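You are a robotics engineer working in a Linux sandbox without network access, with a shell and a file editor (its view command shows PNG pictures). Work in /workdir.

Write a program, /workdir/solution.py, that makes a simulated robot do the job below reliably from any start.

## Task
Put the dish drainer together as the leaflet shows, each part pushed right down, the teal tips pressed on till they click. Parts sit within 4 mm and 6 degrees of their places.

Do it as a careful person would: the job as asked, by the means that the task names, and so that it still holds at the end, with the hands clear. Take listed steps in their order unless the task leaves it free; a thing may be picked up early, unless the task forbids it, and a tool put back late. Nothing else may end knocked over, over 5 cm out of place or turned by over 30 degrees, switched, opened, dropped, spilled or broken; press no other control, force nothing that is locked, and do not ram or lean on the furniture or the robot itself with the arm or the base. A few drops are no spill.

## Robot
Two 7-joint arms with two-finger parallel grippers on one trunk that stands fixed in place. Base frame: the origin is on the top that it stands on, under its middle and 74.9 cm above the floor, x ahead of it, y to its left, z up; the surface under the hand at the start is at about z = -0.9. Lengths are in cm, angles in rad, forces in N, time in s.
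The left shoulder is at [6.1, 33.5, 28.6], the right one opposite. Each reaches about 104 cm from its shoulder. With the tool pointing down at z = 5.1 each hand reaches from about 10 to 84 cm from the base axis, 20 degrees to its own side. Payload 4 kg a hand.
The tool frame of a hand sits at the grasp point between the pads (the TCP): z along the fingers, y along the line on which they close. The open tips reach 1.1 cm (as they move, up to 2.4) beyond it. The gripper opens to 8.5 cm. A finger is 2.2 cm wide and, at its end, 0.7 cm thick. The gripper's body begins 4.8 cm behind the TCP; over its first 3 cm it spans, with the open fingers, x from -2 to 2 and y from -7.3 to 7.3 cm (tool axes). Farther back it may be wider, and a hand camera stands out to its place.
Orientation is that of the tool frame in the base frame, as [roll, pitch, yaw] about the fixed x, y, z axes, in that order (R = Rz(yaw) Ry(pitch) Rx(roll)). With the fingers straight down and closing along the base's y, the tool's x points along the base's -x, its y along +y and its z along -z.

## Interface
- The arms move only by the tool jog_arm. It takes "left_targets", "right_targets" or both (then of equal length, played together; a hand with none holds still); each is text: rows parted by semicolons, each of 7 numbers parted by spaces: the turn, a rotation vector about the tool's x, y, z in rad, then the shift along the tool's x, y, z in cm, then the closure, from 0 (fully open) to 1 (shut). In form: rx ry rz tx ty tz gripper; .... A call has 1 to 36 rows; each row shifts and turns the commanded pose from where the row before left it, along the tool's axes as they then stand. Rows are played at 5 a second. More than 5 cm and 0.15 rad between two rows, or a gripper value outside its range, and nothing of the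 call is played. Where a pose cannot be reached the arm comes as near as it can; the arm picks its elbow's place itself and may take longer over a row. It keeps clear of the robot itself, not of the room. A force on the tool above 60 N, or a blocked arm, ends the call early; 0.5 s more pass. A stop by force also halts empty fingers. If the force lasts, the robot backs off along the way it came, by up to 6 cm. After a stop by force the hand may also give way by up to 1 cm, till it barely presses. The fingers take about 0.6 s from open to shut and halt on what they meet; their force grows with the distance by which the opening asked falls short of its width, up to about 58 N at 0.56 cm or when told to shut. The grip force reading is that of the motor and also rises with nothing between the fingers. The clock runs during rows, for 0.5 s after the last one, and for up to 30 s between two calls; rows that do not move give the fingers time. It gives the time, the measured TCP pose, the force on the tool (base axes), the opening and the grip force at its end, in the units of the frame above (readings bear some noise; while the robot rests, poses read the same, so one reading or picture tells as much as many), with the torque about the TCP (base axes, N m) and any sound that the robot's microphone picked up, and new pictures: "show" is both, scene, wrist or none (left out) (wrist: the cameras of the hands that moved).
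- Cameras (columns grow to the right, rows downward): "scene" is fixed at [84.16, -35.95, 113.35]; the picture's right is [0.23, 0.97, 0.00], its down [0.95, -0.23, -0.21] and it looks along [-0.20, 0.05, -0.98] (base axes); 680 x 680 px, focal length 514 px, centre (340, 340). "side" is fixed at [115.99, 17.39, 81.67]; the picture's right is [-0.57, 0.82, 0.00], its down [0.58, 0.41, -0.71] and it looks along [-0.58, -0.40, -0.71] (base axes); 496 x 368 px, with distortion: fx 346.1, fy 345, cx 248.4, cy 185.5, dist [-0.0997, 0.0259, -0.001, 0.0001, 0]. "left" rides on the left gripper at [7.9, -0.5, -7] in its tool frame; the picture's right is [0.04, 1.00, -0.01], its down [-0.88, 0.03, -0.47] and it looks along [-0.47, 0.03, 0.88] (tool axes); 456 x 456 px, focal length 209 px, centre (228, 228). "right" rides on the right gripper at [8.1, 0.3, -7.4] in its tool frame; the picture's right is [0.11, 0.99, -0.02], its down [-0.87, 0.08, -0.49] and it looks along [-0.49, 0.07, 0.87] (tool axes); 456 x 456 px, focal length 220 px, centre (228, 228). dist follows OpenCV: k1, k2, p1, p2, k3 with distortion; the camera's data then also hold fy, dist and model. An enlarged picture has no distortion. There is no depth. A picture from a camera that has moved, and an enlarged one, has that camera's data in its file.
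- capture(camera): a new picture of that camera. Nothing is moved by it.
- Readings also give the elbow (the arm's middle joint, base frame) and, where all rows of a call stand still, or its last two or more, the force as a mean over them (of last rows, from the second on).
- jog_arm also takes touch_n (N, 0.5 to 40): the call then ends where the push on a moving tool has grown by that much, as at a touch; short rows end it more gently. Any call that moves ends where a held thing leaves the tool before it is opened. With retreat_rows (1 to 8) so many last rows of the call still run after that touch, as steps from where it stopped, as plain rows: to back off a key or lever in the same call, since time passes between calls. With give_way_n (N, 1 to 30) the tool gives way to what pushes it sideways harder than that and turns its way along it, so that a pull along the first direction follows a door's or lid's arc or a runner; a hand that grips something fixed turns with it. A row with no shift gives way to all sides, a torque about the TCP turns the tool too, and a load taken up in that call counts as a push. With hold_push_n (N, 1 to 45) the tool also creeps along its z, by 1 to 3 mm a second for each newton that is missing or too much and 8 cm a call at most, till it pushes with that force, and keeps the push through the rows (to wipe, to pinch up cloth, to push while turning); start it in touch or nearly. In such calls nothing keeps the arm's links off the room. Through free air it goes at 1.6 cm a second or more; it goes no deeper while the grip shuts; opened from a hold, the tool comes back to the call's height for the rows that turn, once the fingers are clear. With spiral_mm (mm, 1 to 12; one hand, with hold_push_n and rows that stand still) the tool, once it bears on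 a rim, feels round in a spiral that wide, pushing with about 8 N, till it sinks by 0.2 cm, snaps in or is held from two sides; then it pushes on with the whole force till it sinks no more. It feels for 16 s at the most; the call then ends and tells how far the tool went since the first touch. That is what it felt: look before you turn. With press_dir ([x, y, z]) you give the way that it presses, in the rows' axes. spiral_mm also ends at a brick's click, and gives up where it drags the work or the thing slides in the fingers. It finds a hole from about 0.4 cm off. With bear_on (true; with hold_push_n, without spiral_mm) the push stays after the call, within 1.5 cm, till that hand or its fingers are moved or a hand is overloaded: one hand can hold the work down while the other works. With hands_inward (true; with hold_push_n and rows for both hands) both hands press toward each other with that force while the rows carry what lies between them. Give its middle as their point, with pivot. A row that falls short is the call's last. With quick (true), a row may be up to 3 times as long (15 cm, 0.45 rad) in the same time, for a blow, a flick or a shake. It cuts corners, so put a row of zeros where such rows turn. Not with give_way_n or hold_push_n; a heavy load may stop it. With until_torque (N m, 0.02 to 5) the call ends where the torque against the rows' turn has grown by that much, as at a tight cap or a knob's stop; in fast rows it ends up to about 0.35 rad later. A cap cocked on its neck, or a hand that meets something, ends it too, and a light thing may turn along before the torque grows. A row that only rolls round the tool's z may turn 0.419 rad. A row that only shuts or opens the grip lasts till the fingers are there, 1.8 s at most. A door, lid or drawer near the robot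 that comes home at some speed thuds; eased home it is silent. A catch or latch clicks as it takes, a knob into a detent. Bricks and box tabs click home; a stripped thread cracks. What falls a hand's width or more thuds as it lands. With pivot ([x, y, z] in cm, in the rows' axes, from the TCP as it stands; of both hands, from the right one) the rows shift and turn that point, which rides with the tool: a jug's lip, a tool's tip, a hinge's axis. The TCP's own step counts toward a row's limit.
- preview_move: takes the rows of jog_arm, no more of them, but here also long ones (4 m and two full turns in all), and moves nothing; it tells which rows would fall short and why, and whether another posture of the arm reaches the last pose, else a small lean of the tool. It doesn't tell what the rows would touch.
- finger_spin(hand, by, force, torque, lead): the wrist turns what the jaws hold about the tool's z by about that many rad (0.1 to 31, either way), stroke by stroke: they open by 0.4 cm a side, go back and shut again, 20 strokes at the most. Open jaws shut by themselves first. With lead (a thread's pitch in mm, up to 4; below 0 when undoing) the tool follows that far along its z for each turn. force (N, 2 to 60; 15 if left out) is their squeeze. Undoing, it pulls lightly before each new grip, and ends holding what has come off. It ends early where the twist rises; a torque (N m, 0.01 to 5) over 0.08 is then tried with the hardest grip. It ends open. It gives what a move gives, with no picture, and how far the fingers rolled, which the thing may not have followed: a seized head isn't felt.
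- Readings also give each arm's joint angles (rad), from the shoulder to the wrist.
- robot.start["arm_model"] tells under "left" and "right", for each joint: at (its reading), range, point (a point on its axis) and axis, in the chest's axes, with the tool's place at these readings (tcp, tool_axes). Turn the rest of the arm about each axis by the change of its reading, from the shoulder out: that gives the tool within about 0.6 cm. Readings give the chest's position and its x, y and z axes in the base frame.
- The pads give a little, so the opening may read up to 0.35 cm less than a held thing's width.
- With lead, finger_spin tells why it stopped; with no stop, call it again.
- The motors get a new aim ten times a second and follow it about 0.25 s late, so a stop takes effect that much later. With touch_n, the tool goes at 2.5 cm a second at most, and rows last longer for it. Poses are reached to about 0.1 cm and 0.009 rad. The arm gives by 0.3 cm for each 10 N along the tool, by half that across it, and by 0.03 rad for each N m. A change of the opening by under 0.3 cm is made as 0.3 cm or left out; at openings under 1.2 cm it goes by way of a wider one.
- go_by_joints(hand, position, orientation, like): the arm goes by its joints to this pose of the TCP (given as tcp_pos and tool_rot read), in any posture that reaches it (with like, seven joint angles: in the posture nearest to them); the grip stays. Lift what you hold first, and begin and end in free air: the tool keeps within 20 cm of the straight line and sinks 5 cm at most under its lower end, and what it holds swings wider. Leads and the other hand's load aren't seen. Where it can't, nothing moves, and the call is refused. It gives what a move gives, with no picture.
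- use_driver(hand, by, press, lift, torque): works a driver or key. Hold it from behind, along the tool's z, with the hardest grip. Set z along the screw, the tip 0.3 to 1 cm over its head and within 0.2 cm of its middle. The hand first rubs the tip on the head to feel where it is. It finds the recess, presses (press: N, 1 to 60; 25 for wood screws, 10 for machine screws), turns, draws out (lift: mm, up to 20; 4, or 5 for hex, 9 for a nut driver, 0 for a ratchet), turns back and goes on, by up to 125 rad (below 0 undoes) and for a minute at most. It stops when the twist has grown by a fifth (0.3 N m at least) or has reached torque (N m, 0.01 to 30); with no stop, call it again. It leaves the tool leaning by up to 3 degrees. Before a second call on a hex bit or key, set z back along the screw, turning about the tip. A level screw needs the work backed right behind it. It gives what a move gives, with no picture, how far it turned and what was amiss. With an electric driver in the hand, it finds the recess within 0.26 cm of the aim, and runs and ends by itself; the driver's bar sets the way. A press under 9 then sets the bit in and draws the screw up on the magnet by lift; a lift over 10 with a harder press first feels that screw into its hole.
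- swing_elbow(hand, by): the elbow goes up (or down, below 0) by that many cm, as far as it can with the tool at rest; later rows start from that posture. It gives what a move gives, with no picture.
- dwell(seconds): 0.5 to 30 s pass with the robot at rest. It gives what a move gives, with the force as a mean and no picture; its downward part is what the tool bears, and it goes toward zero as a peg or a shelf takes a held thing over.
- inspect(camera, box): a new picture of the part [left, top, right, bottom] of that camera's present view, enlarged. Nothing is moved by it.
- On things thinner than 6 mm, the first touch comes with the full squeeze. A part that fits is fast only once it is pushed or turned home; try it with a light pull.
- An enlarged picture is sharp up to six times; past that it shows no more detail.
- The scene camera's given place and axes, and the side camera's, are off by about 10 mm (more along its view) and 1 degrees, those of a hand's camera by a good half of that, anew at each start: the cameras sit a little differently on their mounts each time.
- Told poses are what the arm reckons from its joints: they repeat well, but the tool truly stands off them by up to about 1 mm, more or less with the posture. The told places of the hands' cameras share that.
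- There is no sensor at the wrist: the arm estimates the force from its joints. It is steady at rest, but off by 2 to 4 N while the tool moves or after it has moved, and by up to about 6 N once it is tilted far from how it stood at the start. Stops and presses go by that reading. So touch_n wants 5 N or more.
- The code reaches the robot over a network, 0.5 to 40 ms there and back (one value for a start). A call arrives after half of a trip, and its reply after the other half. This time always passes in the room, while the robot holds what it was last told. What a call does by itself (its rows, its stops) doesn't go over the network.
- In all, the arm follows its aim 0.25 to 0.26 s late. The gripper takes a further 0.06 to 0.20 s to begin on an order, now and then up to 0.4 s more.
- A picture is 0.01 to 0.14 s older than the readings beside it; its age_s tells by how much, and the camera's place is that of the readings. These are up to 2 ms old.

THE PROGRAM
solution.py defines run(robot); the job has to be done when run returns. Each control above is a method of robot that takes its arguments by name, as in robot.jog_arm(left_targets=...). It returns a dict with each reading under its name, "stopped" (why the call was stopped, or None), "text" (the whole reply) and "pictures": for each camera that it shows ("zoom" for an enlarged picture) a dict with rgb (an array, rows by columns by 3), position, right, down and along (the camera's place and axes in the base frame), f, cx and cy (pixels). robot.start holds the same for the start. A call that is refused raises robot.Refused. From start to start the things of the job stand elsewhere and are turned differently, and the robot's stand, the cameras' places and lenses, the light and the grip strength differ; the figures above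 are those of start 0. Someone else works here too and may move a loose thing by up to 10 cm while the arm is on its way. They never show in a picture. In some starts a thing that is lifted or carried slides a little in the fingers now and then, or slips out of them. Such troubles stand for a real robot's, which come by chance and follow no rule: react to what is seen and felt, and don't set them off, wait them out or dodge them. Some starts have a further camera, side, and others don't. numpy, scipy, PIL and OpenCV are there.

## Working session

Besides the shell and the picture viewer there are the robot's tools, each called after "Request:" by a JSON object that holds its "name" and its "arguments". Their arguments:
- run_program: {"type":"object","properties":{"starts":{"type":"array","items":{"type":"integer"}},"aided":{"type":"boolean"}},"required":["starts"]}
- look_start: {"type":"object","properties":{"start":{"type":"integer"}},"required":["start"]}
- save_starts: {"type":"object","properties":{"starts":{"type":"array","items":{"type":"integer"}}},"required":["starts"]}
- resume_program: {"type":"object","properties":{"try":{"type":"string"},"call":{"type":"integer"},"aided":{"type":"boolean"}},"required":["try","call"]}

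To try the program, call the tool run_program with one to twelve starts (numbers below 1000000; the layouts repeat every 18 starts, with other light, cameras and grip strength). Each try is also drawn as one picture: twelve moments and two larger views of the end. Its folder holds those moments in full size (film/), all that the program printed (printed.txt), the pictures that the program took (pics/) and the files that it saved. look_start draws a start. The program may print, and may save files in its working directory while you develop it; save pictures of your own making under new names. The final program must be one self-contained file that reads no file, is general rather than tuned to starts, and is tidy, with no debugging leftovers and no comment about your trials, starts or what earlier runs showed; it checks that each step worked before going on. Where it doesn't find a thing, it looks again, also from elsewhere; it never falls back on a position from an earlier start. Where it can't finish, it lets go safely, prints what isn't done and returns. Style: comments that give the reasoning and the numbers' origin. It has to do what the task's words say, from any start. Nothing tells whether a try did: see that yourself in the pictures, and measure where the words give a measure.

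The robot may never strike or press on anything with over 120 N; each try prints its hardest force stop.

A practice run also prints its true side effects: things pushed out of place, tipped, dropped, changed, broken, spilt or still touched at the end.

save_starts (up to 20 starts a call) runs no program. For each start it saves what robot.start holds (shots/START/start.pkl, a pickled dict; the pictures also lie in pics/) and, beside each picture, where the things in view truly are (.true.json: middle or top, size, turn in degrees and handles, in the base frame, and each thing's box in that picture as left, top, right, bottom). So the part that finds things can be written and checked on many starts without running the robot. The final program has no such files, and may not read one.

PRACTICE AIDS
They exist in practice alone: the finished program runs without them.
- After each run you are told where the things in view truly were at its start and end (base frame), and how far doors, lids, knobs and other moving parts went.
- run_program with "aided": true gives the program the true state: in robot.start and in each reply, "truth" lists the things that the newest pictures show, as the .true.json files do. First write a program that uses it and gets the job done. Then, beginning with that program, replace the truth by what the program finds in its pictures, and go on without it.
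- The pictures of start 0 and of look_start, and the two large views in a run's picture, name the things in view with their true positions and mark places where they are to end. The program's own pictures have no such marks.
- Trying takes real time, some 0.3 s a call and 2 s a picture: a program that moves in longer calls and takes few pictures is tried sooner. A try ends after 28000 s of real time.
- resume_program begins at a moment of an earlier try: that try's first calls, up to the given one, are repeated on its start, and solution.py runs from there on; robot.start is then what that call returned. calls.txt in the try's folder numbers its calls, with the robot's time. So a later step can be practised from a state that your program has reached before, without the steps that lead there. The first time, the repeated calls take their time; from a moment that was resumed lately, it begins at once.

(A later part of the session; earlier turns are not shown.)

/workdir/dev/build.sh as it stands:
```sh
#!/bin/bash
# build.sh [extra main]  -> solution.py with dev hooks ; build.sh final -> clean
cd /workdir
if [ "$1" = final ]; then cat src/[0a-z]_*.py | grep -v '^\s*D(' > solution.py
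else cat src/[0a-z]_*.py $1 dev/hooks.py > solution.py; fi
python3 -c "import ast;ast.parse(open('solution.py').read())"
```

```bash
cd /workdir && cat src/g_survey.py
```

```text
# --------------------------------------------------------------------------
# Surveying the table with the hand cameras.
# --------------------------------------------------------------------------

OVER_LEAFLET = 32.0     # a TCP height that clears the standing leaflet (26 cm) and all else
OVER_KIT = 13.0         # the height above the table that clears all parts, loose or fitted

MOUNT_ERROR = np.repeat([0.8, 0.012], 3)    # the hand cameras' stated error
FOUND, SURE = 0.5, 0.72     # the shares of its edges that a thing has to show: at least, and to leave no doubt

# Camera stations round a target: cm outward, cm to the left, twist of the hand, height.
# Calibration needs both twists to tell the mount from the base's place, and several heights for the scale.
CALIBRATION_STATIONS = [(-8, 0, 0.0, 50), (2, 0, -1.3, 36), (16, 0, 0.0, 40), (2, 0, 1.3, 36), (6, 0, 0.0, 25)]
SEARCH_STATIONS = [(0, 24, 0.8, 41), (20, 0, 0.0, 41), (0, -24, -0.8, 41), (-14, 0, 0.0, 43), (0, 0, 0.0, 41)]


def settling(thing, across=0.5, up=0.003, tilt=1e-4, yaw=0.1):
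    """The leeway of a thing that stays on its support. Only the divider can rock, in its stand."""
    if thing.kind == "divider" and tilt_of(thing.frame) < 0.2:
        return np.array([across, across, up, 0.1 * across, tilt, yaw]), pose(UP)
    return leeway(across, up, tilt, yaw, pose((0, 0, HEIGHT.get(thing.kind, 0) / 2), thing.frame[:3, :3].T))


def showing(thing):
    """Wood on a table of any colour shows fewer of its edges than the parts do."""
    return 0.6 if thing.kind in TRAYS else 1.0


class Survey:
    """Takes the cameras round the table to fill the scene and to keep it true."""

    def __init__(self, rig):
        self.rig, self.scene = rig, rig.scene
        self.fresh = False  # whether nothing has been taken since the last recount

    # ---- Getting about

    @staticmethod
    def home(arm):
        """Out to the arm's own side, clear of the work and of the other arm."""
        side = np.sign(arm.shoulder[1])
        return pointing_down(arm.shoulder + [28, side * 26, 11], side * 0.75)

    def park(self, arm):
        """Send an arm home, and undo any twist that its joints have gathered."""
        if length(arm.aim[:3, 3] - self.home(arm)[:3, 3]) > 2:
            arm.travel(self.home(arm), OVER_LEAFLET + 6)     # with room for a held part
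        if abs(wrap(arm.joints[[2, 4]])).max() > 0.4:
            arm.unwind(self.home(arm))

    def views_from(self, arm, stations, points, finest):
        """Look at some points from stations round them."""
        self.park(self.rig.other(arm))
        target, views = (points.min(0) + points.max(0)) / 2, []
        for outward, left, twist, height in stations:
            eye = np.append(target[:2], height) + apply(turned(z=arm.bearing(target)), [outward, left, 0])
            for _ in range(3):
                tool = arm.within_reach(arm.looking_at(target, eye, arm.bearing(eye) + twist))
                eye = apply(tool, self.scene.brackets[arm.side][:3, 3])
            over_target = max(length(end[:2, 3] - target[:2]) for end in (arm.aim, tool)) < 12
            arm.travel(tool, 0 if over_target else OVER_LEAFLET, opening=WIDE)
            views = self.rig.look(arm.side, points, 2.0, finest) + views    # the last, central station leads
        return views

    # ---- The base, the cameras and the trays

    def begin(self):
        """Find the base, calibrate both cameras on it, then find the trays and what stands on them."""
        rig, scene = self.rig, self.scene
        for arm in rig.arms.values():
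            arm.move(arm.within_reach(raised(arm.aim, 42 - arm.aim[2, 3])), opening=WIDE)
        lookouts = {side: [] for side in rig.arms}
        for ahead, aside in ((45, 22), (52, 35), (35, 16)):
            for side, arm in rig.arms.items():
                arm.unwind(pointing_down((ahead, aside * np.sign(arm.shoulder[1]), 44), 0, 0.3))
            latest = {side: rig.look(side, finest=0.13) for side in rig.arms}
            for side in rig.arms:
                lookouts[side] += latest[side]
            if self.find_base(latest):
                break
        else:
            raise Trouble("the drainer's base was not found")
        self.calibrate()
        for kind in TRAYS:
            self.find_tray(kind, lookouts.values())
        for tray in scene.all("peg tray") + scene.all("hoop tray"):
            self.search(tray.frame[:3, 3], [kind for kind in KIT if ("hoop" in kind) == ("hoop" in tray.kind)])
        if any(map(self.missing, KIT)):
            self.recount(scene.base.frame[:3, 3])

    def find_base(self, lookouts):
        """Seek the base in each camera's views by itself, as the cameras do not yet agree."""
        guesses = []
        for views in lookouts.values():
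            planes = Planes(views, (52, 0), np.array([36, 56]))
            guesses += [(*planes.flat_guesses("base", scale, -0.5)[0], scale, views)
                        for scale in np.arange(0.88, 1.12, 0.03)]
        for _, frame, self.scene.scale, views in sorted(guesses, key=lambda guess: -guess[0])[:3]:
            base = Thing("base", frame)
            share, _ = self.scene.fit({base: leeway(1, 0.3, 0.02, 0.05)}, views, FROM_GUESS, scale=True)[base]
            D("base guess", round(share, 2), self.scene.scale, frame[:3, 3], yaw_of(frame))
            if share > FOUND:
                base.frame = pose(base.frame[:3, 3], (0, 0, yaw_of(base.frame)))
                self.scene.things.append(base)
                return True
        return False

    def calibrate(self):
        """Find how each camera truly sits, and the kit's scale, from views of the level base."""
        rig, scene, base = self.rig, self.scene, self.scene.base
        for arm in rig.arms.values():
            views = self.views_from(arm, CALIBRATION_STATIONS, scene.balls([base], 5)[:, :3], 0.06)
            stations = [list(group) for _, group in itertools.groupby(views, lambda view: view.station)]
            views = [view for station in stations if self.lock_on(station) for view in station]
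            free, mount = {base: leeway(2, 2, 1e-4, 0.05)}, (arm.side, MOUNT_ERROR)
            scene.fit(free, views, FROM_NEAR[2:], 0.03, mount, scale=True)
            D("CAL0", scene.scale * 30, base.frame[:3, 3], scene.mounts[arm.side][:3, 3], turn_of(scene.mounts[arm.side]))
            # The finger tips in the picture tie the camera to the place that matters most.
            pads = Thing("pads", np.eye(4))
            pads.hand = arm.side
            views += rig.look(arm.side, SHAPES["pads"].at(arm.tool).skin(2)[:, :3])
            result = scene.fit(free | {pads: None}, views, FROM_NEAR, 0.03, mount, scale=True)
            D("CAL1", scene.scale * 30, base.frame[:3, 3], scene.mounts[arm.side][:3, 3], turn_of(scene.mounts[arm.side]), np.array(list(result.values()))[:, 0], len(views))
            if result[base][0] < 0.7:
                raise Trouble(f"the {arm.side} camera could not be calibrated")
            self.park(arm)

    def lock_on(self, views):
        """Turn and shift a camera station until the base that it sees falls on the known one."""
        scene, base = self.scene, self.scene.base
        yaws = yaw_of(base.frame) + np.arange(-0.06, 0.07, 0.02)
        planes = Planes(views, base.frame[:3, 3], 24)
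        guesses = [planes.flat_guesses("base", scene.scale, scene.table + step, yaws)[0] for step in (-1.5, 0, 1.5)]
        seen = Thing("base", max(guesses, key=lambda guess: guess[0])[1])
        scene.things.remove(base)
        share, _ = scene.fit({seen: leeway(1, 1, 0.02, 0.05)}, views, FROM_GUESS)[seen]
        scene.things.append(base)
        for view in views:
            view.shift = inverse(view.frame) @ base.frame @ inverse(seen.frame) @ view.frame
        D("lock", round(share, 2), views[0].shift[:3, 3])
        return share > 0.7

    def follow_base(self, views):
        """Fit the base to these views, seeking it round its last place if it has been moved."""
        scene, base, last = self.scene, self.scene.base, self.scene.base.frame

        def fit_from(frame):
            scene.put(base, frame)
            for view in views:
                view.shift = np.eye(4)
            return scene.fit({base: leeway(0.5, 0.02, 1e-4, 0.03)}, views, FROM_GUESS, sway=0.1)[base][0]

        if fit_from(last) > SURE:
            return True
        yaws, guesses = yaw_of(last) + np.arange(-0.9, 0.9, 0.03), [last]
        for _, group in itertools.groupby(views, lambda view: view.camera):
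            planes = Planes(list(group), last[:3, 3], 32)
            guesses += [frame for _, frame in planes.flat_guesses("base", scene.scale, scene.table, yaws, 3)]
        share = fit_from(max(guesses, key=fit_from))
        D("  BASE refound", share, (base.frame - last)[:3, 3], yaw_of(base.frame) - yaw_of(last))
        if share < FOUND:
            scene.put(base, last)
        return share >= FOUND

    def find_tray(self, kind, lookouts):
        """A tray only tells where to look first and what is in the fingers' way."""
        guesses = [(*guess, views) for views in lookouts for guess in
                   Planes(views, views[0].eye, 52).flat_guesses(kind, self.scene.scale, self.scene.table, count=2)]
        for _, frame, views in sorted(guesses, key=lambda guess: -guess[0]):
            if self.missing(kind):
                self.admit(*self.fit_standing(kind, frame, views), FOUND)

    # ---- The parts

    def missing(self, kind):
        return KIT.get(kind, 1) - len(self.scene.all(kind))

    def credible(self, share, count, thing, least):
        """Whether such a thing is missing, and this one shows enough of its edges, has room and rests."""
        enough = 80 if thing.kind == "tip" else 150     # a third of what five stations show of a free one
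        return (self.missing(thing.kind) and share > least * showing(thing) and count >= enough
                and self.scene.overlap(thing) < 0.25 and self.scene.supported(thing))

    def admit(self, share, count, thing, least):
        if self.credible(share, count, thing, least):
            D("  FOUND" if tilt_of(thing.frame) > 0.1 or least < SURE and thing.kind in KIT else "  confirm", thing.kind, round(share, 2), count, thing.frame[:3, 3], "up", thing.frame[2, :3])
            self.scene.things.append(thing)

    def recount(self, spot):
        """Search round a spot, then ever farther afield, until every part is accounted for."""
        ring = [spot + apply(turned(z=angle), [26, 0, 0]) for angle in np.arange(6) * np.pi / 3]
        flats = sorted((thing.frame[:3, 3] for thing in self.scene.all(*FLAT_KINDS)), key=lambda at: length(at - spot))
        queue, searched, doubtful = [spot, *flats[:2], *ring, *flats[2:]], [], []
        while queue and (not searched or any(map(self.missing, KIT))):
            middle = np.maximum(queue.pop(0), [22, -np.inf, 0])      # the hands have to stay off the trunk
            if all(length(middle[:2] - other[:2]) > 9 for other in searched):
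                searched.append(middle)
                fits = [fit for fit in self.search(middle, KIT) if self.credible(*fit, FOUND)]
                doubtful += fits
                if fits:    # the likeliest one is next looked at squarely
                    part = max(fits, key=lambda fit: evidence(*fit[:2]))[2]
                    queue.insert(0, self.scene.centre(part))
        for fit in sorted(doubtful, key=lambda fit: -evidence(*fit[:2])):
            self.admit(*fit, FOUND)
        self.fresh = True

    def search(self, middle, kinds, half=15):
        """Look at a square of the table from five sides, with the nearest free hand."""
        busy = {thing.hand for thing in self.scene.things}
        arm = next(arm for arm in self.rig.nearest(middle) if arm.side not in busy)
        corners = np.array(list(itertools.product((-half, half), (-half, half), (0, 8))))
        corners = np.append(middle[:2], self.scene.table) + apply(turned(z=arm.bearing(middle)), corners)
        views = self.views_from(arm, SEARCH_STATIONS, corners, 0.07)
        D("SEARCH", middle[:2].round(3).tolist(), min(v.n for v in views), len(views))
        self.review(views, middle, half)
        return self.find_parts(views, Planes(views, middle, half + 6), kinds)

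    def review(self, views, middle, half):
        """Bring the known things round a middle up to date, and forget those that are gone."""
        scene, free = self.scene, {}
        if length(scene.base.frame[:2, 3] - middle[:2]) < half + 10 and self.follow_base(views):
            free[scene.base] = None
        for thing in scene.all(*TRAYS) + scene.loose():
            if length(thing.frame[:2, 3] - middle[:2]) < 1.4 * half:
                last = thing.frame
                share, count = scene.locate(thing, settling(thing), views)
                if share > FOUND * showing(thing) and count >= 40:
                    free[thing] = settling(thing)
                elif count >= 40:
                    D("  gone?", thing.kind, round(share, 2), count, last[:3, 3])
                    scene.things.remove(thing)
                else:
                    thing.frame = last
        scene.fit(free, views, FROM_NEAR, sway=0.05)
        for kind in TRAYS:
            if self.missing(kind):
                self.find_tray(kind, [views])

    def find_parts(self, views, planes, kinds):
        """Add the missing parts that clearly show. Returns all fits, for those that only may."""
        scene, standing, fallen = self.scene, [], []
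        for place in scene.places:
            if (place.kind in kinds and self.missing(place.kind) and place.tried and not place.part
                    and planes.holds(place.frame(scene)[:3, 3])):
                standing.append(self.fit_seated(Thing(place.kind, place.frame(scene)), place, views))
                self.admit(*standing[-1], SURE)
        for kind in filter(self.missing, kinds):
            for frame in planes.standing_guesses(kind, scene.scale, scene.table + TRAY_FLOOR * scene.scale):
                if self.missing(kind):
                    standing.append(self.fit_standing(kind, frame, views))
                    self.admit(*standing[-1], SURE)
        for kind in filter(self.missing, kinds):
            fits = [self.fit_fallen(kind, frame, views) for frame in planes.fallen_guesses(kind, scene, 10)]
            for fit in sorted(fits, key=lambda fit: -evidence(*fit[:2])):
                D("   fallen", kind, round(fit[0], 2), fit[1], (fit[2].frame @ scene.middle(kind))[:3, 3], "up", fit[2].frame[2, :3], "overlap %.2f gap %.2f" % (scene.overlap(fit[2]), scene.above_floor(fit[2])))
                self.admit(*fit, SURE)
            fallen += fits
        for fit in sorted(standing, key=lambda fit: -fit[0]):     # these may have lost their feet in a shadow
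            self.admit(*fit, (FOUND + SURE) / 2)
        return standing + fallen

    def fit_standing(self, kind, guess, views):
        """Fit an upright thing from a guess, if there is room for it. Returns share, count, thing."""
        thing = Thing(kind, guess)
        return *(self.scene.locate(thing, settling(thing), views) if self.scene.overlap(thing) < 0.6 else (0, 0)), thing

    def fit_seated(self, part, place, views):
        """Fit a part that is in its place, if perhaps not right down. Returns share, count, part."""
        scene, fits = self.scene, []
        if place.on:
            place.on.part.frame = place.on.frame(scene, place.on.part.frame)
        around = {place.host(scene): leeway(0.03, 0.02, 0.008, 0.02), scene.base: leeway(0.3, 0.05, 1e-4, 0.01)}
        scene.fit(around, views, FROM_NEAR, sway=0.1)
        for height in (0, 0.5, 1.1):
            # Hoops rock in their sockets, and a tip that has not clicked may sit askew.
            tilt = 0.02 if "hoop" in part.kind else 0.12 if part.kind == "tip" and height else 0.008
            part.frame, play = raised(place.frame(scene, part.frame), height), leeway(0.08, 0.15, tilt, 0.008)
            share, count = scene.fit({part: play}, views, FROM_NEAR[1:3], hunt=[part])[part]
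            fits.append((evidence(share - 0.06 * height, count), part.frame, play))
        _, part.frame, play = max(fits, key=lambda fit: fit[0])
        return *scene.fit(around | {part: play}, views, FROM_NEAR[1:], sway=0.1)[part], part

    def fit_fallen(self, kind, guess, views):
        """Fit a part from a rough guess that leaves open which end is which. Returns share, count, part."""
        scene, middle = self.scene, self.scene.middle(kind)
        if kind == "tip":       # it can rest on either end, on its side, or on its bevel
            turns = [turned(), turned(x=np.pi)] + [turned(z=k * np.pi / 4) @ turned(x=tilt)
                                                   for k in range(8) for tilt in (np.pi / 2, 2.45)]
            starts = [pose((guess @ middle)[:3, 3]) @ turn @ inverse(middle) for turn in turns]
        else:
            ways = {"holder": 4, "divider": 2, "peg": 2}.get(kind, 1)
            starts = [guess @ about(middle, turned(x=2 * np.pi * k / ways)) for k in range(ways)]
        play, fits = 0.2 if kind == "tip" else 0.08, []
        for _ in range(3):      # a guess can be farther off than one hunt goes
            for part in (Thing(kind, frame) for frame in starts):
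                part.frame = raised(part.frame, max(0, -scene.above_floor(part)))
                fits.append((*scene.locate(part, leeway(0.4, 0.4, play, play, middle), views), part))
            share, count, part = max(fits, key=lambda fit: evidence(*fit[:2]) if fit[1] > 50 else -np.inf)
            starts = [part.frame] if 0.35 < share < 0.9 else []

        # Most parts come to rest flat on a floor, which gives their tilt and height more exactly.
        up = part.frame[2, :3]
        if kind in ROUND_KINDS:     # spun so that its x axis is level
            part.frame, up = part.frame @ turned(z=-np.arctan2(up[0], up[1])), np.array([0, length(up[:2]), up[2]])
        face = np.sign(up) * (abs(up) == abs(up).max())
        if face @ up > np.cos(2 * play) and abs(scene.above_floor(part)) < 0.5:
            levelling = turned(*unit(np.cross(face, up)) * np.arccos(min(face @ up, 1)))
            flat = Thing(kind, part.frame @ about(middle, levelling))
            flat.frame = raised(flat.frame, -scene.above_floor(flat))
            fit = scene.locate(flat, settling(flat, 0.2), views)
            if fit[0] > share - 0.06:
                return max(fit[0], share), fit[1], flat
        return share, count, part

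    def free_spot(self, arm):
        """The plainest patch of table, 20 cm wide, between an arm and the tray on its side."""
        scene, side = self.scene, np.sign(arm.shoulder[1])
        middle = np.array([max(scene.base.frame[0, 3] - 22, 28), scene.base.frame[1, 3] + 40 * side, scene.table])
        self.park(self.rig.other(arm))
        eye = np.append(middle[:2], OVER_LEAFLET + 16)
        arm.travel(arm.within_reach(arm.looking_at(middle, eye, arm.bearing(middle))), OVER_LEAFLET + 6)
        planes = Planes(self.rig.look(arm.side), middle, 26)
        layers = np.array([planes.slice(feature, scene.table) for feature in ("blue", "teal")])
        bare = np.nanmedian(layers[:, 80:-80, 80:-80], (1, 2), keepdims=True)
        odd = np.nan_to_num(abs(layers - bare), nan=0.1).sum(0)
        known = scene.balls([thing for thing in scene.things if not thing.hand], 2)[:, :2]
        marks = planes.corner + np.argwhere(ndimage.uniform_filter(odd, 10).T[::10, ::10] > 0.4) * 10 * CELL
        scene.clutter[arm.side] = [(*mark, scene.table + height, 1.5) for mark in marks
                                   if length(known - mark).min() > 3 for height in (4, 7)]
        odd, taken = ndimage.uniform_filter(odd, int(20 / CELL)), np.r_[known, marks]

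        def cost(spot):
            x, y = ((spot[:2] - planes.corner) / CELL).astype(int)
            return (odd[y, x] + 0.004 * length(spot - middle) + 0.05 * max(0, 10 - length(taken - spot[:2]).min())
                    + 0.015 * max(0, 36 - length(spot[:2] - arm.shoulder[:2]))
                    + 0.03 * max(0, 38 - abs(spot[1] - scene.base.frame[1, 3])))    # toward the leaflet

        spot = min((middle + [x, y, 0] for x in range(-10, 15, 2) for y in range(-8, 15, 2)), key=cost)
        D("  SPOT", arm.side, spot, round(cost(spot), 2))
        return spot
```

```bash
cd /workdir && cat src/h_plan.py; diff /tmp/src_023/f_robot.py src/f_robot.py; diff /tmp/src_023/i_job.py src/i_job.py
```

```text
# --------------------------------------------------------------------------
# Planning: how to hold the parts, and from where to watch.
# --------------------------------------------------------------------------

LET_GO = 0.4    # by how much the fingers open to let go; the hoops leave room for little more
APPROACH = 2.2  # how far the hand comes and goes along its fingers; farther off it moves straight down or up
PAD = 1.1       # half a finger's width
AWKWARD = 10.5  # the cost above which a plan is a last resort; parts that stand cost 0 to 8

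# tool is in the part's frame; contact is the pinched point in the tool frame.
Grasp = collections.namedtuple("Grasp", "cost tool contact width")
# pick is the tool's pose in the part's frame, put its pose in the goal's frame.
Plan = collections.namedtuple("Plan", "cost part arm grasp opening pick put goal")

# Points that roughly enclose the wrist, the camera and the fingers, in the tool frame.
FINGER_TIPS = np.array([*itertools.product((-PAD, PAD), (-2, 2), (2.4,))])
HAND_CLOUD = np.array([*itertools.product((-4, 4), (-4, 4), range(-35, -6, 7)),
                       *itertools.product((9.5,), (-2, 2), (-7, -13)),
                       (0, -7.3, -4), (0, 7.3, -4), (0, -5, 1.1), (0, 5, 1.1), *FINGER_TIPS])


def has_fallen(frame):
    return tilt_of(frame) > 0.3


def before(tool, above=2.3):
    """The pose from which the hand comes to a grasp; by default that of its last look."""
    return raised(tool @ pose((0, 0, -APPROACH)), above)


def pinches(kind):
    """Where a part is pinched, and where else once it has fallen: point, yaw of the hand, width, cost."""
    top, across = HEIGHT[kind], np.pi / 2
    if "hoop" in kind:      # by the bar, or by a leg
        return ([((x, 0, top - WIRE), 0, 2 * WIRE, 0.4 * abs(x)) for x in (0, -0.8, 0.8, -1.6, 1.6)],
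                [((x, 0, top - 2.5 - down), yaw, 2 * WIRE, 1 + 0.4 * down) for x in (-HOOP_SPAN, HOOP_SPAN)
                 for yaw in (0, across) for down in np.arange(0, top - 3, 1.2)])
    if kind == "holder":    # right across, or by an end wall
        return ([((0, y, 7.3), across, 5.6, 0.3 * abs(y)) for y in (0, -1.5, 1.5, -3, 3)]
                + [((0, y, 7.3), 0, 0.28, 3) for y in (-4.36, 4.36)],
                [((0, y, z), across, 5.6, 1) for y in (-3, 0, 3) for z in (1.3, 4.25)]
                + [((x, y, 7.7), 0, 0.28, 3) for x in (-1, 0, 1) for y in (-4.36, 4.36)])
    if kind == "divider":   # by the faces of its tab, or by its edges or other faces
        return ([((0, 0, 9.7), 0, 0.4, 0)],
                [((0, 0, 9.8), across, 2.74, 0.5)] + [((0, 0, z), across, 4.9, 1) for z in (1.5, 4, 6.5)]
                + [((x, 0, z), 0, 0.4, 1) for x, z in ((0, 1), (-1.5, 4), (1.5, 4))])
    if kind == "peg":
        return [((0, 0, 7.4), 0, 1.2, 0)], [((0, 0, z), 0, 1.2, 0.3 * (7.4 - z)) for z in np.arange(7.4, 0, -1.3)]
    return [((0, 0, 0.9), 0, 1.7, 0)], [((0, 0, 0.7), 0, 1.7, 0)]


# How far the finger tips go past the pinched point; the deeper, the more a part can slide and still be held.
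DEPTHS = {"low hoop": (1.7, 1.0, 0.5), "tall hoop": (1.7, 1.0, 0.5), "holder": (1.5, 0.4),
          "divider": (1.4, 0.5), "peg": (1.3, 0.6), "tip": (0.6, 0.3, 0.1)}
LYING_HEIGHT = {"low hoop": WIRE, "tall hoop": WIRE, "holder": 0.9, "divider": 0.2, "peg": 0.6, "tip": 0.85}


def grasps(kind, scale, fallen):
    """All ways to hold a part, from every side."""
    usual, other = pinches(kind)
    # Each pinch with: where on the pad (aside, deep), and a roll; a round bar can be taken aslant.
    holds = [(*pinch, 0, depth, 0.4 * rank, roll) for pinch in usual for rank, depth in enumerate(DEPTHS[kind])
             for roll in (np.arange(-2 - 6 * fallen, 3 + 6 * fallen) * 0.15 if "hoop" in kind else [0])]
    if fallen:
        # The floor lets the finger tips only just past a lying part, and a leaning pad only with its corner.
        low = max(LYING_HEIGHT[kind] * scale - 0.2, 0)
        inset = low / np.sqrt(2)
        spots = [(0, 1.2, 0), (0, low, 0.5), (PAD - inset, inset, 1), (inset - PAD, inset, 1)]
        if kind in ROUND_KINDS:     # these roll into corners, where the fingers have to stay over the rims
            spots += [(aside, low / 3, 2 + abs(aside)) for aside in (0, -0.45, 0.45, -0.85, 0.85)]
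        rolls = (0, np.pi / 2) if kind == "tip" else (0,)   # a tip is as long as wide, and can be taken by its ends
        holds += [(*pinch, *spot, roll) for pinch in other for spot in spots for roll in rolls]
    found = []
    for point, yaw, width, cost, aside, depth, risk, roll in holds:
        contact = np.array([aside, 0, finger_reach(width * scale) - depth])
        for lean in np.arange(-20, 20) * np.pi / 20:
            if abs(lean) < (0.1 if roll == np.pi / 2 else np.inf if fallen else 0.8):
                tool = pointing_down(np.array(point) * scale, yaw, roll=roll) @ turned(y=lean) @ pose(-contact)
                found.append(Grasp(cost + risk, tool, contact, width * scale))
    return found


def slant(tools):
    """A cost for leaning the hand, and more for tipping the line on which it closes."""
    lean, roll = np.arccos(np.clip(-tools[..., 2, 2], -1, 1)), np.arcsin(np.clip(tools[..., 2, 1], -1, 1))
    return lean + 1.5 * lean ** 2 + abs(roll)


class Room:
    """What is in a hand's way round a part that is, or is to be, at some pose."""

    def __init__(self, scene, part, frame):
        self.scene, self.foot = scene, scene.shape(part, frame).corners()[:, 2].min()
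        others = scene.besides(part)
        flats = [thing for thing in others if thing.kind in FLAT_KINDS]
        self.ground, self.low = Shape.joined([scene.shape(thing) for thing in flats]), scene.balls(flats, 0.8)
        # The hand comes from above, so it cannot get under a bar.
        bars = scene.balls([thing for thing in others if "hoop" in thing.kind], 0.8)
        curtains = np.concatenate([bars - [0, 0, drop, 0] for drop in (2, 4, 6)])
        self.parts = np.r_[scene.balls([thing for thing in others if thing not in flats], 0.8),
                           curtains[curtains[:, 2] > scene.table + 3]]
        self.clutter = np.reshape(sum(scene.clutter.values(), []), (-1, 4))
        # Whether the part would catch on another on its way up.
        own = scene.shape(part, frame).skin(0.8)[:, None]
        self.covered = ((length((self.parts - own)[..., :2]) < (self.parts + own)[..., 3] - 0.3)
                        & ((self.parts - own)[..., 2] > 0.3)).any()
        count = 24 if part.kind in ROUND_KINDS else 2
        self.twins = np.array([frame @ turned(z=2 * np.pi * i / count) for i in range(count)])

    def tools(self, grasp):
        """The poses for a grasp in which the hand leans by 57 degrees at most, with the fingers over the table."""
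        tools = self.twins @ grasp.tool
        lowest = tools[:, 2, 3] - abs(tools[:, 2, :3]) @ [PAD, grasp.width / 2 + 1, finger_reach(grasp.width)]
        return tools[(tools[:, 2, 2] < -0.54) & (lowest > self.scene.table)]

    def crowding(self, hand, tool, wanted):
        """A cost for how near the hand comes to other parts (wanted cm is ample) and to the ground."""
        def gap(balls):
            local = apply(inverse(tool), balls[:, :3])
            near = (abs(local[:, :2]) < np.minimum([4, 8] - local[:, 2:], 12)).all(1) & (local[:, 2] < 3.5)
            return (hand.distance(local[near]) - balls[near, 3]).min(initial=9)

        corners = apply(tool, hand.corners())
        to_ground = min(self.ground.distance(corners[corners[:, 2] < self.scene.table + 4]).min(initial=9),
                        corners[:, 2].min() - self.scene.table)
        passed = np.r_[self.parts, self.parts + np.append(APPROACH * tool[:3, 2], 0)]   # as the approach meets them
        to_parts = gap(passed) if to_ground > 0.08 else 0
        if to_parts < 0.1 or (to_ground := min(to_ground, gap(self.low))) < 0.08:
            return np.inf
        return (6 * max(0, 1 - to_parts / wanted) ** 2 + 3 * max(0, 1 - to_ground / 0.3) ** 2
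                + 3 * (gap(self.clutter) < 0))


class Planner:
    """Weighs the ways to move a part. Costs add up; 0 is an upright hand with room to spare."""

    def __init__(self, rig):
        self.rig, self.scene = rig, rig.scene
        self.shunned = []   # tool poses at which taking a part has failed

    def lifted(self, tool, load=None):
        """The tool pose at the height where the hand and a part in it just clear everything."""
        scene = self.scene
        points = apply(tool, np.r_[HAND_CLOUD, scene.shape(load).corners()] if load else HAND_CLOUD)
        skyline = np.maximum(scene.table + OVER_KIT * scene.scale, scene.leaflet_top(points))
        return raised(tool, (skyline - points[:, 2]).max())

    def strain(self, arm, tool, foot):
        """A cost for how hard a pose, and the lift from it, are on the arm, and for risking the leaflet."""
        top = raised(tool, self.scene.table + OVER_KIT * self.scene.scale - foot)
        if (arm.stretch(top) > ARM_REACH + 1.5      # the lift may slant a little
                or not all(map(arm.reaches, (tool, before(tool), arm.within_reach(top))))):
            return np.inf
        cloud, tips = apply(tool, HAND_CLOUD), apply(tool, FINGER_TIPS)
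        failures = sum(length(apply(other, FINGER_TIPS) - tips).max() < 0.8 for other in self.shunned)
        return (slant(tool) + 0.1 * arm.twist(tool) ** 2 + 0.012 * max(0, arm.stretch(top) - 66) ** 2 + 3 * failures
                + 1.5 * np.clip(self.scene.leaflet_top(cloud) - cloud[:, 2] - 2, 0, 7).max())

    def best_pose(self, arm, room, grasp, hands, wanted, budget, yaw=None):
        """The cheapest (cost, tool pose, opening) for a grasp in a room, among (opening, its cost, shape)."""
        best = (budget, None, None)
        tools = [(self.strain(arm, tool, room.foot) + (0 if yaw is None else wrap(yaw_of(tool) - yaw) ** 2), tool)
                 for tool in room.tools(grasp)]
        for opening, cost, hand in hands:
            for strain, tool in sorted(tools, key=lambda entry: entry[0]):
                if cost + strain < best[0]:
                    best = min(best, (cost + strain + room.crowding(hand, tool, wanted), tool, opening),
                               key=lambda entry: entry[0])
        return best

    def plan(self, parts, goal, budget=16.0, ways=None):
        """The cheapest way to take one of the parts to a goal pose, or None."""
        scene, best = self.scene, None
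        hand = functools.cache(scene.hand)
        closing = functools.cache(lambda side, *openings: Shape.joined([hand(side, opening) for opening in openings]))
        for part in parts:
            here, there = Room(scene, part, part.frame), Room(scene, part, goal)
            own = scene.shape(part, np.eye(4)).skin(0.5)
            options = [(grasp.cost + sum(slant(room.tools(grasp)).min(initial=np.inf) for room in (here, there)), grasp)
                       for grasp in ways or grasps(part.kind, scene.scale, has_fallen(part.frame))]
            for (least, grasp), arm in itertools.product(sorted(options, key=lambda option: option[0]),
                                                         self.rig.arms.values()):
                if least >= budget:
                    break
                local = apply(inverse(grasp.tool), own[:, :3])
                openings = [(min(grasp.width + 2 * gap, WIDE), risk) for gap, risk in ((0.8, 0), (0.5, 0.5), (0.3, 2))]
                hands = [(opening, risk, closing(arm.side, opening, grasp.width)) for opening, risk in openings
                         if (hand(arm.side, opening).distance(local) - own[:, 3]).min() > 0.2]
                # Reaching across to the other arm's side crowds the arm that is to watch.
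                across = arm is self.rig.nearest(part.frame[:3, 3])[1]
                cost = grasp.cost + 0.5 * across + 4 * here.covered
                first, pick, opening = self.best_pose(arm, here, grasp, hands, 1.0, budget - cost)
                if pick is None:
                    continue
                # The fingers hide a tip, unless the gap between them faces the watching camera.
                yaw = np.sign(arm.shoulder[1]) if part.kind == "tip" and not has_fallen(part.frame) else None
                parting = [(grasp.width + LET_GO, 0, hand(arm.side, grasp.width + LET_GO))]
                second, put, _ = self.best_pose(arm, there, grasp, parting, 0.2, budget - cost - first, yaw)
                if put is not None:
                    budget, pick, put = cost + first + second, inverse(part.frame) @ pick, inverse(goal) @ put
                    best = Plan(budget, part, arm, grasp, opening, pick, put, goal)
        return best

    def relay(self, part, goal, spot):
        """A plan to put a part on a free spot, so that it can be taken from there to the goal."""
        quarters = {"holder": (0, 1), "tip": (0, 1)}.get(part.kind, (1,))    # the others do not stand by themselves
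        stops = []
        for quarter, yaw in itertools.product(quarters, np.arange(8) * np.pi / 4):
            stop = self.resting(part, spot, turned(z=yaw) @ turned(x=quarter * np.pi / 2))
            now, part.frame = part.frame, stop
            onward = self.plan([part], goal, AWKWARD)
            part.frame = now
            stops += [(onward.cost, stop)] if onward else []
        best, budget = None, 24.0
        for onward, stop in sorted(stops, key=lambda entry: entry[0]):
            if plan := self.plan([part], stop, min(budget - onward, 16)):
                best, budget = plan, plan.cost + onward - 0.5
        return best

    def removal(self, part, spot):
        """A plan to set a part down on a free spot as it is; it is freer there, and may topple into a better pose."""
        stops = (self.resting(part, spot, turned(z=yaw) @ part.frame) for yaw in np.arange(4) * np.pi / 2)
        return next(filter(None, (self.plan([part], stop) for stop in stops)), None)

    def resting(self, part, spot, turn):
        """The pose in which a part, turned so, has its middle over a spot and just touches it."""
        frame = pose(spot, turn[:3, :3]) @ inverse(self.scene.middle(part.kind))
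        balls = self.scene.shape(part, frame).skin(0.4)
        return raised(frame, spot[2] - (balls[:, 2] - balls[:, 3]).min())

    def lookout(self, arm, part, frame, tools):
        """A pose from which this arm's camera best watches the other arm work.

        The other hand passes through the tool poses and at the last has the part at frame.
        Its own camera sees the part from one side only; the second view should add the rest.
        """
        scene, worker = self.scene, self.rig.other(arm)
        shape, target = scene.shape(part, frame), frame[:3, 3]
        cover = [scene.shape(t) for t in scene.things if t is not part] + [scene.hand(worker.side, 1.2).at(tools[-1])]
        swept = np.concatenate([worker.skeleton(joints) for joints in worker.postures(worker.path(tools))[::-3]])

        def information(eye):
            slope = Edges(shape, cover, eye, 0.15 if part.kind == "tip" else 0.3).slope(frame) / [1, 1, 1, 5, 5, 5]
            return slope.T @ slope * min(1, 45 / length(eye - target)) ** 2

        known = information(apply(tools[-1], scene.brackets[worker.side][:3, 3])) + 0.2 * np.eye(6)
        options = [(0, arm.aim)] * self.rig.sees(arm.side, target)
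        for azimuth, distance in itertools.product(np.sign(arm.shoulder[1]) * np.arange(0.5, 2.7, 0.21), (28, 38, 50)):
            eye = np.append(target[:2] + distance * np.array([np.cos(azimuth), np.sin(azimuth)]), 38)
            tool = arm.looking_at(target, eye, arm.bearing(eye) + np.clip(wrap(azimuth - arm.bearing(eye)), -1, 1))
            tool[2, 3] = OVER_LEAFLET
            if arm.reaches(tool) and length(tool[:2, 3] - arm.shoulder[:2]) > 25 and tool[0, 3] > 15:
                options.append((0.4, tool))
        options = [(cost + np.log(np.linalg.inv(known + information(apply(tool, scene.brackets[arm.side][:3, 3])))
                                  .diagonal()[:5].sum()), tool) for cost, tool in options]
        for _, tool in sorted(options, key=lambda option: option[0]):
            joints = arm.postures(arm.path([tool]))[-1]
            if tool[2, 3] > OVER_LEAFLET - 3 and length(arm.skeleton(joints)[:, None] - swept).min() > 17:
                return tool
        return Survey.home(arm)
43c43
<         self.asked_opening, self.push = min(self.opening, WIDE), 0.0
---
>         self.asked_opening = min(self.opening, WIDE)
216,221c216,217
<     def bear(self, force):
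<         """Push straight down with a force for about a second; 0 eases off.
< 
<         The joints give like springs, so a plain push would also shove the work sideways by a
<         third of the force. The aim is shifted and turned by just what they will give.
<         """
---
>     def give(self):
>         """How the tool shifts and turns for each newton that holds it up: the joints are like springs."""
224,230c220,236
<         shift = (100 * shift + AXIAL_GIVE * tool[2, 2] * tool[:3, 2]) * [1, 1, 0]
<         # The push closes about half of its gap in each row, and the rows keep step with it.
<         changes = (self.push - force) * np.array([0.4, 0.7, 0.9, 1, 1])
<         poses = [pose(self.aim[:3, 3] + by * shift, (turned(*by * turn) @ self.aim)[:3, :3]) for by in changes]
<         stopped = self.play(poses, hold_push_n=max(force, 1), press_dir=(-self.aim[2, :3]).tolist())
<         self.push = 0 if stopped else force
<         self.aim, self.readings_in_aim = raised(self.aim, self.tool[2, 3] - self.aim[2, 3]), 0
---
>         return 100 * shift + AXIAL_GIVE * tool[2, 2] * tool[:3, 2], turn
> 
>     @property
>     def push(self):
>         """The downward force, told by how far the tool is held up from its aim."""
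>         return (self.tool - self.aim)[2, 3] / self.give()[0][2]
> 
>     def bear(self, line, force, sink=0.0):
>         """Push straight down with a force, on work that is expected to sink by so much under it.
> 
>         The arm gives sideways too, by some 8 mm at 30 N, which would cock a part. So the aim is
>         set off by just that, and the tool stays on the vertical through the pose given as line.
>         """
>         shift, turn = self.give()
>         place = np.append(line[:2, 3], self.tool[2, 3] - sink)
>         if stopped := self.play(self.path([pose(place - force * shift, (turned(*-force * turn) @ line)[:3, :3])], pace=0.6)):
>             raise Trouble(f"the {self.side} arm {stopped}")
301c301
<             short = self.press(arm, home, place, LIGHT_PUSH if is_tip else GRIPPED)
---
>             short = self.press(arm, home, place, GRIPPED)
361c361
<         """Come down to a touch and push ever harder, till a click or till the part is home.
---
>         """Come down onto the work and push ever harder: till it is home, till the pads slip, or up to a force.
365,367c365,369
<         clicks = self.rig.clicks
<         short = arm.lower(raised(home, -1.5), pace=0.3) - 1.5
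<         slipping = min(short, 0) - (0.2 if place.kind == "tip" else 0.5)
---
>         clicks, is_tip = self.rig.clicks, place.kind == "tip"
>         # A stop by touch jolts the hand by 3 mm, so a tip is met in the small steps of the push.
>         start = place.depth * self.scene.scale + 0.25 if is_tip else -1.5
>         short = arm.lower(raised(home, start), pace=0.3) + start
>         slipping = 0.05 if is_tip else min(short, 0) - 0.5
369,375c371,376
<         for force in (force for force in PUSHES if force <= most):
<             last = np.inf
<             while slipping < short < last - 0.25 and not (place.kind == "tip" and self.rig.clicks > clicks):
<                 arm.bear(force)
<                 last, short = short, (arm.tool - home)[2, 3]
<                 D("  push", force, (arm.tool - home)[:3, 3], arm.reading("force"), arm.opening)
<             if place.kind != "tip" and self.held and force >= FIRM and short < 0.3:
---
>         for _ in range(40):
>             arm.bear(home, max(arm.push, 0) + (2 if is_tip else 5), 0.05)
>             short = (arm.tool - home)[2, 3]
>             D("  push %.0f" % arm.push, (arm.tool - home)[:3, 3], arm.reading("force"), arm.opening, turn_of(arm.tool @ inverse(home)))
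>             done = self.rig.clicks > clicks if is_tip else self.held and arm.push > FIRM and short < 0.3
>             if done or arm.push > most or short < slipping - 0.5 * (not self.held):
377,378c378,381
<         if arm.push:
<             arm.bear(0)
---
>         for _ in range(4):      # the work may spring back, and must not do so when it is let go
>             if arm.push > 0.7:
>                 arm.bear(home, 0)
>                 D("  ease %.1f" % arm.push, (arm.tool - home)[:3, 3], arm.reading("force"))
```

```bash
cd /workdir && grep -n "push\|touch\|ease\|PLAN\|TROUBLE\|CHECK\|TAMP" runs/025_start40/dev.txt | cut -c1-170 | head -90; ls runs | tail -15; cat dev/resume.py
```

```text
1:   0.0 #0 === PLAN 12 tip right cost 1.6 at [53.2   20.671  0.018] lean 0.16 0.16 open 3.4 [0.    0.    2.142]
8: 738.9 #24   touch 1.09 [-0.103 -0.002  1.087] [0.3, 0.5, 2.8]
9: 739.6 #25   push 0 [-0.093 -0.012  0.897] [0.5, 1.8, 0.2] 1.75 [-0.003  0.003 -0.001]
10: 740.4 #26   push 2 [-0.103  0.008  0.807] [3.0, 2.0, 2.4] 1.75 [-0.003  0.    -0.001]
11: 741.1 #27   push 4 [-0.083  0.018  0.777] [3.2, 2.7, 5.1] 1.75 [-0.002 -0.002 -0.001]
12: 741.8 #28   push 6 [-0.063 -0.002  0.687] [2.8, 2.9, 7.8] 1.75 [-0.002 -0.006 -0.001]
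13: 742.5 #29   push 8 [-0.053  0.008  0.667] [3.2, 3.0, 11.4] 1.75 [-0.004  0.002 -0.001]
14: 743.2 #30   push 10 [-0.073 -0.002  0.637] [4.0, 3.4, 13.0] 1.75 [-0.002 -0.001 -0.001]
15: 743.9 #31   push 13 [-0.103 -0.012  0.617] [3.1, 3.1, 15.6] 1.75 [-0.002 -0.004 -0.   ]
16: 744.8 #32   push 14 [-0.073 -0.052  0.507] [3.7, 1.9, 16.9] 1.75 [-0.004  0.002 -0.001]
17: 745.5 #33   push 16 [-0.093 -0.042  0.497] [2.5, 1.3, 20.2] 1.75 [-0.004 -0.001 -0.001]
18: 746.2 #34   push 19 [-0.103 -0.052  0.467] [1.7, 1.6, 22.2] 1.75 [-0.001 -0.004 -0.   ]
19: 746.9 #35   push 21 [-0.093 -0.052  0.457] [0.8, 1.1, 24.9] 1.75 [-0.002 -0.002 -0.001]
20: 747.6 #36   push 23 [-0.073 -0.062  0.417] [1.2, 0.3, 26.9] 1.75 [-0.003 -0.004 -0.002]
22: 748.4 #37   push 21 [-0.163 -0.002 -0.003] [1.9, 1.9, 22.2] 1.75 [-0.001  0.001 -0.001]
23: 749.7 #38   ease 0.3 [-0.113 -0.002  0.027] [1.7, 1.3, 1.0]
24: 754.4 #46   CHECK 0.99 0 [-0.056  0.038 -0.084] tilt 0.004 tip base [60.662 -3.995 -0.52 ]
25: 754.4 #46 === PLAN 13 tip right cost 2.0 at [57.884 21.771  0.011] lean 0.31 0.31 open 3.4 [0.    0.    2.142]
33: 789.0 #69   touch 1.09 [-0.08  -0.016  1.091] [-0.1, 2.0, 0.8]
34: 789.8 #70   push 0 [-0.09   0.014  0.861] [0.5, 0.8, 3.6] 1.71 [ 0.003 -0.001  0.001]
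35: 790.5 #71   push 2 [-0.07   0.024  0.781] [1.0, 1.2, 4.8] 1.71 [ 0.005 -0.002  0.002]
36: 791.2 #72   push 3 [-0.07   0.034  0.671] [0.9, 0.9, 5.4] 1.71 [-0.006 -0.001  0.001]
37: 791.9 #73   push 5 [-0.06   0.034  0.651] [0.5, 0.7, 6.3] 1.71 [-0.006 -0.003 -0.   ]
38: 792.6 #74   push 7 [-0.07   0.004  0.611] [1.7, 1.7, 7.7] 1.71 [-0.003 -0.006  0.001]
39: 793.4 #75   push 9 [-0.02  -0.016  0.541] [0.4, 1.4, 11.1] 1.71 [-0.005  0.001  0.001]
40: 794.1 #76   push 11 [-0.06  -0.016  0.461] [0.7, 1.3, 14.5] 1.71 [-0.004 -0.003  0.002]
41: 794.8 #77   push 13 [-0.06  -0.016  0.441] [0.4, 1.3, 16.2] 1.71 [-0.005 -0.003  0.   ]
42: 795.5 #78   push 15 [-0.06  -0.056  0.411] [1.1, 1.1, 18.4] 1.71 [-0.005  0.001  0.001]
44: 796.2 #79   push 13 [-0.11  -0.086 -0.009] [0.7, 4.2, 13.9] 1.71 [-0.005  0.001  0.001]
45: 797.4 #80   ease 0.3 [-0.05   0.014  0.021] [0.8, 1.4, 3.4]
46: 802.0 #88   CHECK 0.95 0 [-0.112 -0.05  -0.065] tilt 0.013 tip base [60.656 -4.029 -0.502]
47: 802.0 #88 === PLAN 14 tip left cost 1.7 at [63.456 24.987  0.007] lean 0.16 0.16 open 3.4 [0.    0.    2.142]
54: 841.9 #113   touch 1.15 [0.059 0.019 1.147] [-1.4, 0.2, 1.3]
55: 842.6 #114   push 1 [-0.041  0.139  0.947] [0.6, 0.8, 0.6] 1.75 [-0.001 -0.002  0.   ]
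56: 843.3 #115   push 2 [-0.001  0.069  0.797] [-0.2, 0.5, 2.7] 1.75 [-0.002 -0.003  0.002]
57: 844.0 #116   push 4 [-0.001  0.059  0.757] [0.4, 0.6, 4.0] 1.75 [0.002 0.002 0.001]
58: 844.8 #117   push 6 [0.009 0.039 0.697] [-0.4, 1.1, 6.2] 1.75 [ 0.002 -0.     0.001]
59: 845.5 #118   push 8 [0.029 0.029 0.657] [-1.0, 1.8, 8.6] 1.75 [ 0.    -0.002  0.001]
60: 846.2 #119   push 10 [0.049 0.059 0.637] [-0.4, 0.9, 11.5] 1.75 [-0.001  0.002  0.   ]
61: 846.9 #120   push 12 [0.039 0.059 0.617] [0.0, 0.8, 13.9] 1.75 [-0.002 -0.004  0.002]
62: 847.6 #121   push 15 [0.049 0.039 0.597] [-0.4, 0.7, 15.8] 1.75 [ 0.002 -0.001  0.002]
63: 848.4 #122   push 16 [0.039 0.019 0.467] [0.2, 0.3, 16.6] 1.75 [ 0.001 -0.006  0.001]
64: 849.2 #123   push 18 [0.049 0.009 0.447] [0.0, 1.1, 19.8] 1.75 [ 0.002 -0.001  0.002]
65: 849.9 #124   push 21 [0.059 0.019 0.427] [-0.2, 1.0, 22.5] 1.75 [ 0.001 -0.004  0.002]
66: 850.6 #125   push 23 [0.059 0.019 0.407] [0.5, 0.9, 24.3] 1.75 [-0.    -0.004  0.   ]
68: 851.5 #126 TROUBLE the left arm stopped in row 1 (left hand): the force on the tool passed its limit at 60 N (the readings are from after the stop); the commanded pos
71: 860.3 #138   touch 1.79 [ 0.08  -0.046  1.792] [-0.9, 1.2, 12.4]
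72: 861.0 #139   push 9 [ 0.06  -0.006  1.782] [-0.2, 0.3, 15.1] 1.75 [-0.001 -0.006  0.003]
73: 861.7 #140   push 12 [ 0.04  -0.006  1.812] [-0.5, 0.7, 16.0] 1.75 [-0.003 -0.009  0.003]
74: 862.4 #141   push 14 [0.08  0.014 1.802] [0.5, -0.2, 19.2] 1.75 [ 0.    -0.006 -0.003]
75: 863.1 #142   push 16 [0.04  0.014 1.802] [0.9, -0.3, 21.4] 1.75 [ 0.001 -0.009 -0.002]
76: 863.9 #143   push 19 [ 0.06  -0.006  1.802] [1.0, -0.4, 25.1] 1.75 [ 0.003 -0.007 -0.002]
77: 864.6 #144   push 21 [0.11  0.044 1.782] [1.6, -0.5, 28.4] 1.75 [-0.002 -0.004 -0.001]
78: 865.3 #145   push 24 [0.11  0.044 1.782] [1.0, -0.2, 30.8] 1.75 [-0.002 -0.002 -0.001]
79: 866.0 #146   push 26 [0.09  0.034 1.782] [0.4, 0.3, 34.2] 1.75 [-0.002 -0.006 -0.001]
80: 866.8 #147   push 29 [0.09  0.034 1.782] [0.6, 0.2, 36.4] 1.75 [ 0.    -0.006  0.002]
81: 867.5 #148   push 31 [0.08  0.014 1.782] [0.1, 1.0, 39.8] 1.75 [ 0.001 -0.008  0.002]
82: 869.2 #149   ease 0.3 [0.09  0.024 1.812] [-0.7, 1.0, 6.1]
85: 873.3 #155   touch 1.75 [ 0.123 -0.044  1.747] [0.0, 1.2, 15.2]
86: 874.1 #156   push 8 [ 0.083 -0.024  1.747] [1.2, 1.9, 17.8] 1.75 [ 0.002 -0.     0.005]
87: 874.8 #157   push 11 [ 0.023 -0.024  1.737] [1.0, 1.9, 20.6] 1.75 [ 0.001 -0.003  0.005]
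88: 875.5 #158   push 13 [0.033 0.016 1.737] [0.4, 1.9, 23.2] 1.75 [-0.    -0.006  0.007]
89: 876.2 #159   push 16 [0.063 0.026 1.737] [1.7, 2.6, 25.5] 1.75 [-0.001 -0.002  0.007]
90: 877.0 #160   push 18 [0.033 0.016 1.727] [1.1, 2.9, 28.5] 1.75 [ 0.    -0.004  0.009]
91: 877.7 #161   push 21 [0.073 0.036 1.737] [0.8, 2.7, 30.4] 1.75 [-0.001 -0.004  0.008]
92: 878.4 #162   push 23 [ 0.053 -0.014  1.737] [0.5, 2.5, 33.6] 1.75 [ 0.002 -0.007  0.002]
93: 879.1 #163   push 26 [ 0.083 -0.014  1.737] [0.7, 1.8, 35.4] 1.75 [ 0.003 -0.003  0.001]
96: 897.3 #171    > jog_arm {'touch_n': 9.0} stopped in row 13 (left hand): touch; the  {}
97: 898.4 #172    > jog_arm {'touch_n': 9.0} stopped in row 3 (left hand): touch; the c {}
99: 904.0 #177 TROUBLE the left arm stopped in row 1 (left hand): the arm was blocked; the commanded pose is now the measured one
106: 918.7 #202 === PLAN 14 tip left cost 1.8 at [70.266 24.875  0.003] lean 0.31 0.27 open 3.4 [0.    0.    2.142]
112: 953.3 #220 TROUBLE the peg is not seen where it was
118:1017.6 #259    > jog_arm {'touch_n': 9.0} stopped in row 12 (left hand): touch; the  {}
119:1018.9 #260    > jog_arm {'touch_n': 9.0} stopped in row 4 (left hand): touch; the c {}
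121:1025.6 #265 TROUBLE the peg is not seen where it was
124:1040.6 #290 === PLAN 14 tip left cost 0.4 at [37.844 35.793 -0.119] lean 0.01 0.26 open 3.4 [0.    0.    1.842]
130:1068.0 #308 TROUBLE the peg is not seen where it was
136:1131.9 #347    > jog_arm {'touch_n': 9.0} stopped in row 11 (left hand): touch; the  {}
137:1133.2 #348    > jog_arm {'touch_n': 9.0} stopped in row 4 (left hand): touch; the c {}
139:1139.7 #353 TROUBLE the peg is not seen where it was
142:1154.7 #378 === PLAN 14 tip left cost 2.6 at [38.457 35.951 -0.369] lean 0.34 0.31 open 3.4 [0.    0.    2.142]
148:1182.5 #395 TROUBLE the peg is not seen where it was
155:1257.7 #439    > jog_arm {'touch_n': 9.0} stopped in row 11 (left hand): touch; the  {}
156:1259.2 #440    > jog_arm {'touch_n': 9.0} stopped in row 4 (left hand): touch; the c {}
158:1265.6 #445 TROUBLE the peg is not seen where it was
161:1280.6 #470 === PLAN 14 tip left cost 0.9 at [38.809 36.057 -0.017] lean 0.01 0.24 open 3.4 [0.    0.    1.842]
167:1311.6 #489 TROUBLE the peg is not seen where it was
173:1378.9 #528    > jog_arm {'touch_n': 9.0} stopped in row 11 (left hand): touch; the  {}
174:1380.2 #529    > jog_arm {'touch_n': 9.0} stopped in row 4 (left hand): touch; the c {}
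176:1386.6 #534 TROUBLE the peg is not seen where it was
018_start33
018_start35
020_start35
021_start19
023_start36
023_start37
023_start38
023_start39
023_start40
023_start41
023_start42
023_start43
023_start45
023_start46
025_start40
# resume.py RUN:CALL ... [extra.py] -> builds solution.py that can go on from any of these moments
from off import *
import zlib,base64,subprocess
S=[]; extra=''
for a in sys.argv[1:]:
    if a.endswith('.py'): extra+=open(a).read(); continue
    name,c=a.split(':'); r=Run(name); c=int(c); st=load(r.start)
    st['pictures']={k:dict(p,rgb=np.zeros_like(p['rgb'])) for k,p in st['pictures'].items() if k in('left','right')}
    m=next(m for m in r.meta if m['call']>c)
    S.append(dict(key=r.calls[c-1][2].get('left_tcp_pos') or next(x[2]['left_tcp_pos'] for x in r.calls[c-1::-1] if 'left_tcp_pos' in x[2]),start=st,mounts=m['mounts'],scale=m['scale'],things=m['things'],
        last=next(x[2] for x in r.calls[c-1::-1] if 'left_tcp_pos' in x[2])))
open('/tmp/main.py','w').write('''
import zlib,base64,pickle
_S=pickle.loads(zlib.decompress(base64.b64decode(%r)))
class _Proxy:
    def __init__(s,r,start): s.r,s.start=r,start
    def __getattr__(s,n): return getattr(s.r,n)
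def run(robot):
    now=robot.dwell(seconds=0.5)
    s=min(_S,key=lambda s:length(np.array(s['key'])-now['left_tcp_pos']))
    job=Job(_Proxy(robot,s['start'])); rig,sc=job.rig,job.scene; rig.state.update(now)
    for arm in rig.arms.values(): arm.aim=arm.tool; arm.asked_opening=min(arm.opening,WIDE)
    sc.mounts.update(s['mounts']); sc.scale=s['scale']; sc.things=[Thing(k,f) for k,f,h,p in s['things']]
    for pl in sc.places:
        if pl.on and not pl.on.part: continue
        for t,m in zip(sc.things,s['things']):
            if m[3] and t.kind==pl.kind and length((t.frame-pl.frame(sc))[:3,3])<1: t.place,pl.part=pl,t
    job.survey.begin=lambda: None
    try: job.assemble()
    except Trouble as trouble: print(f"Giving up, as {trouble}.")
    finally: job.finish()
'''%base64.b64encode(zlib.compress(pickle.dumps(S)))+extra)
subprocess.run(['bash','/workdir/dev/build.sh','/tmp/main.py'])
```

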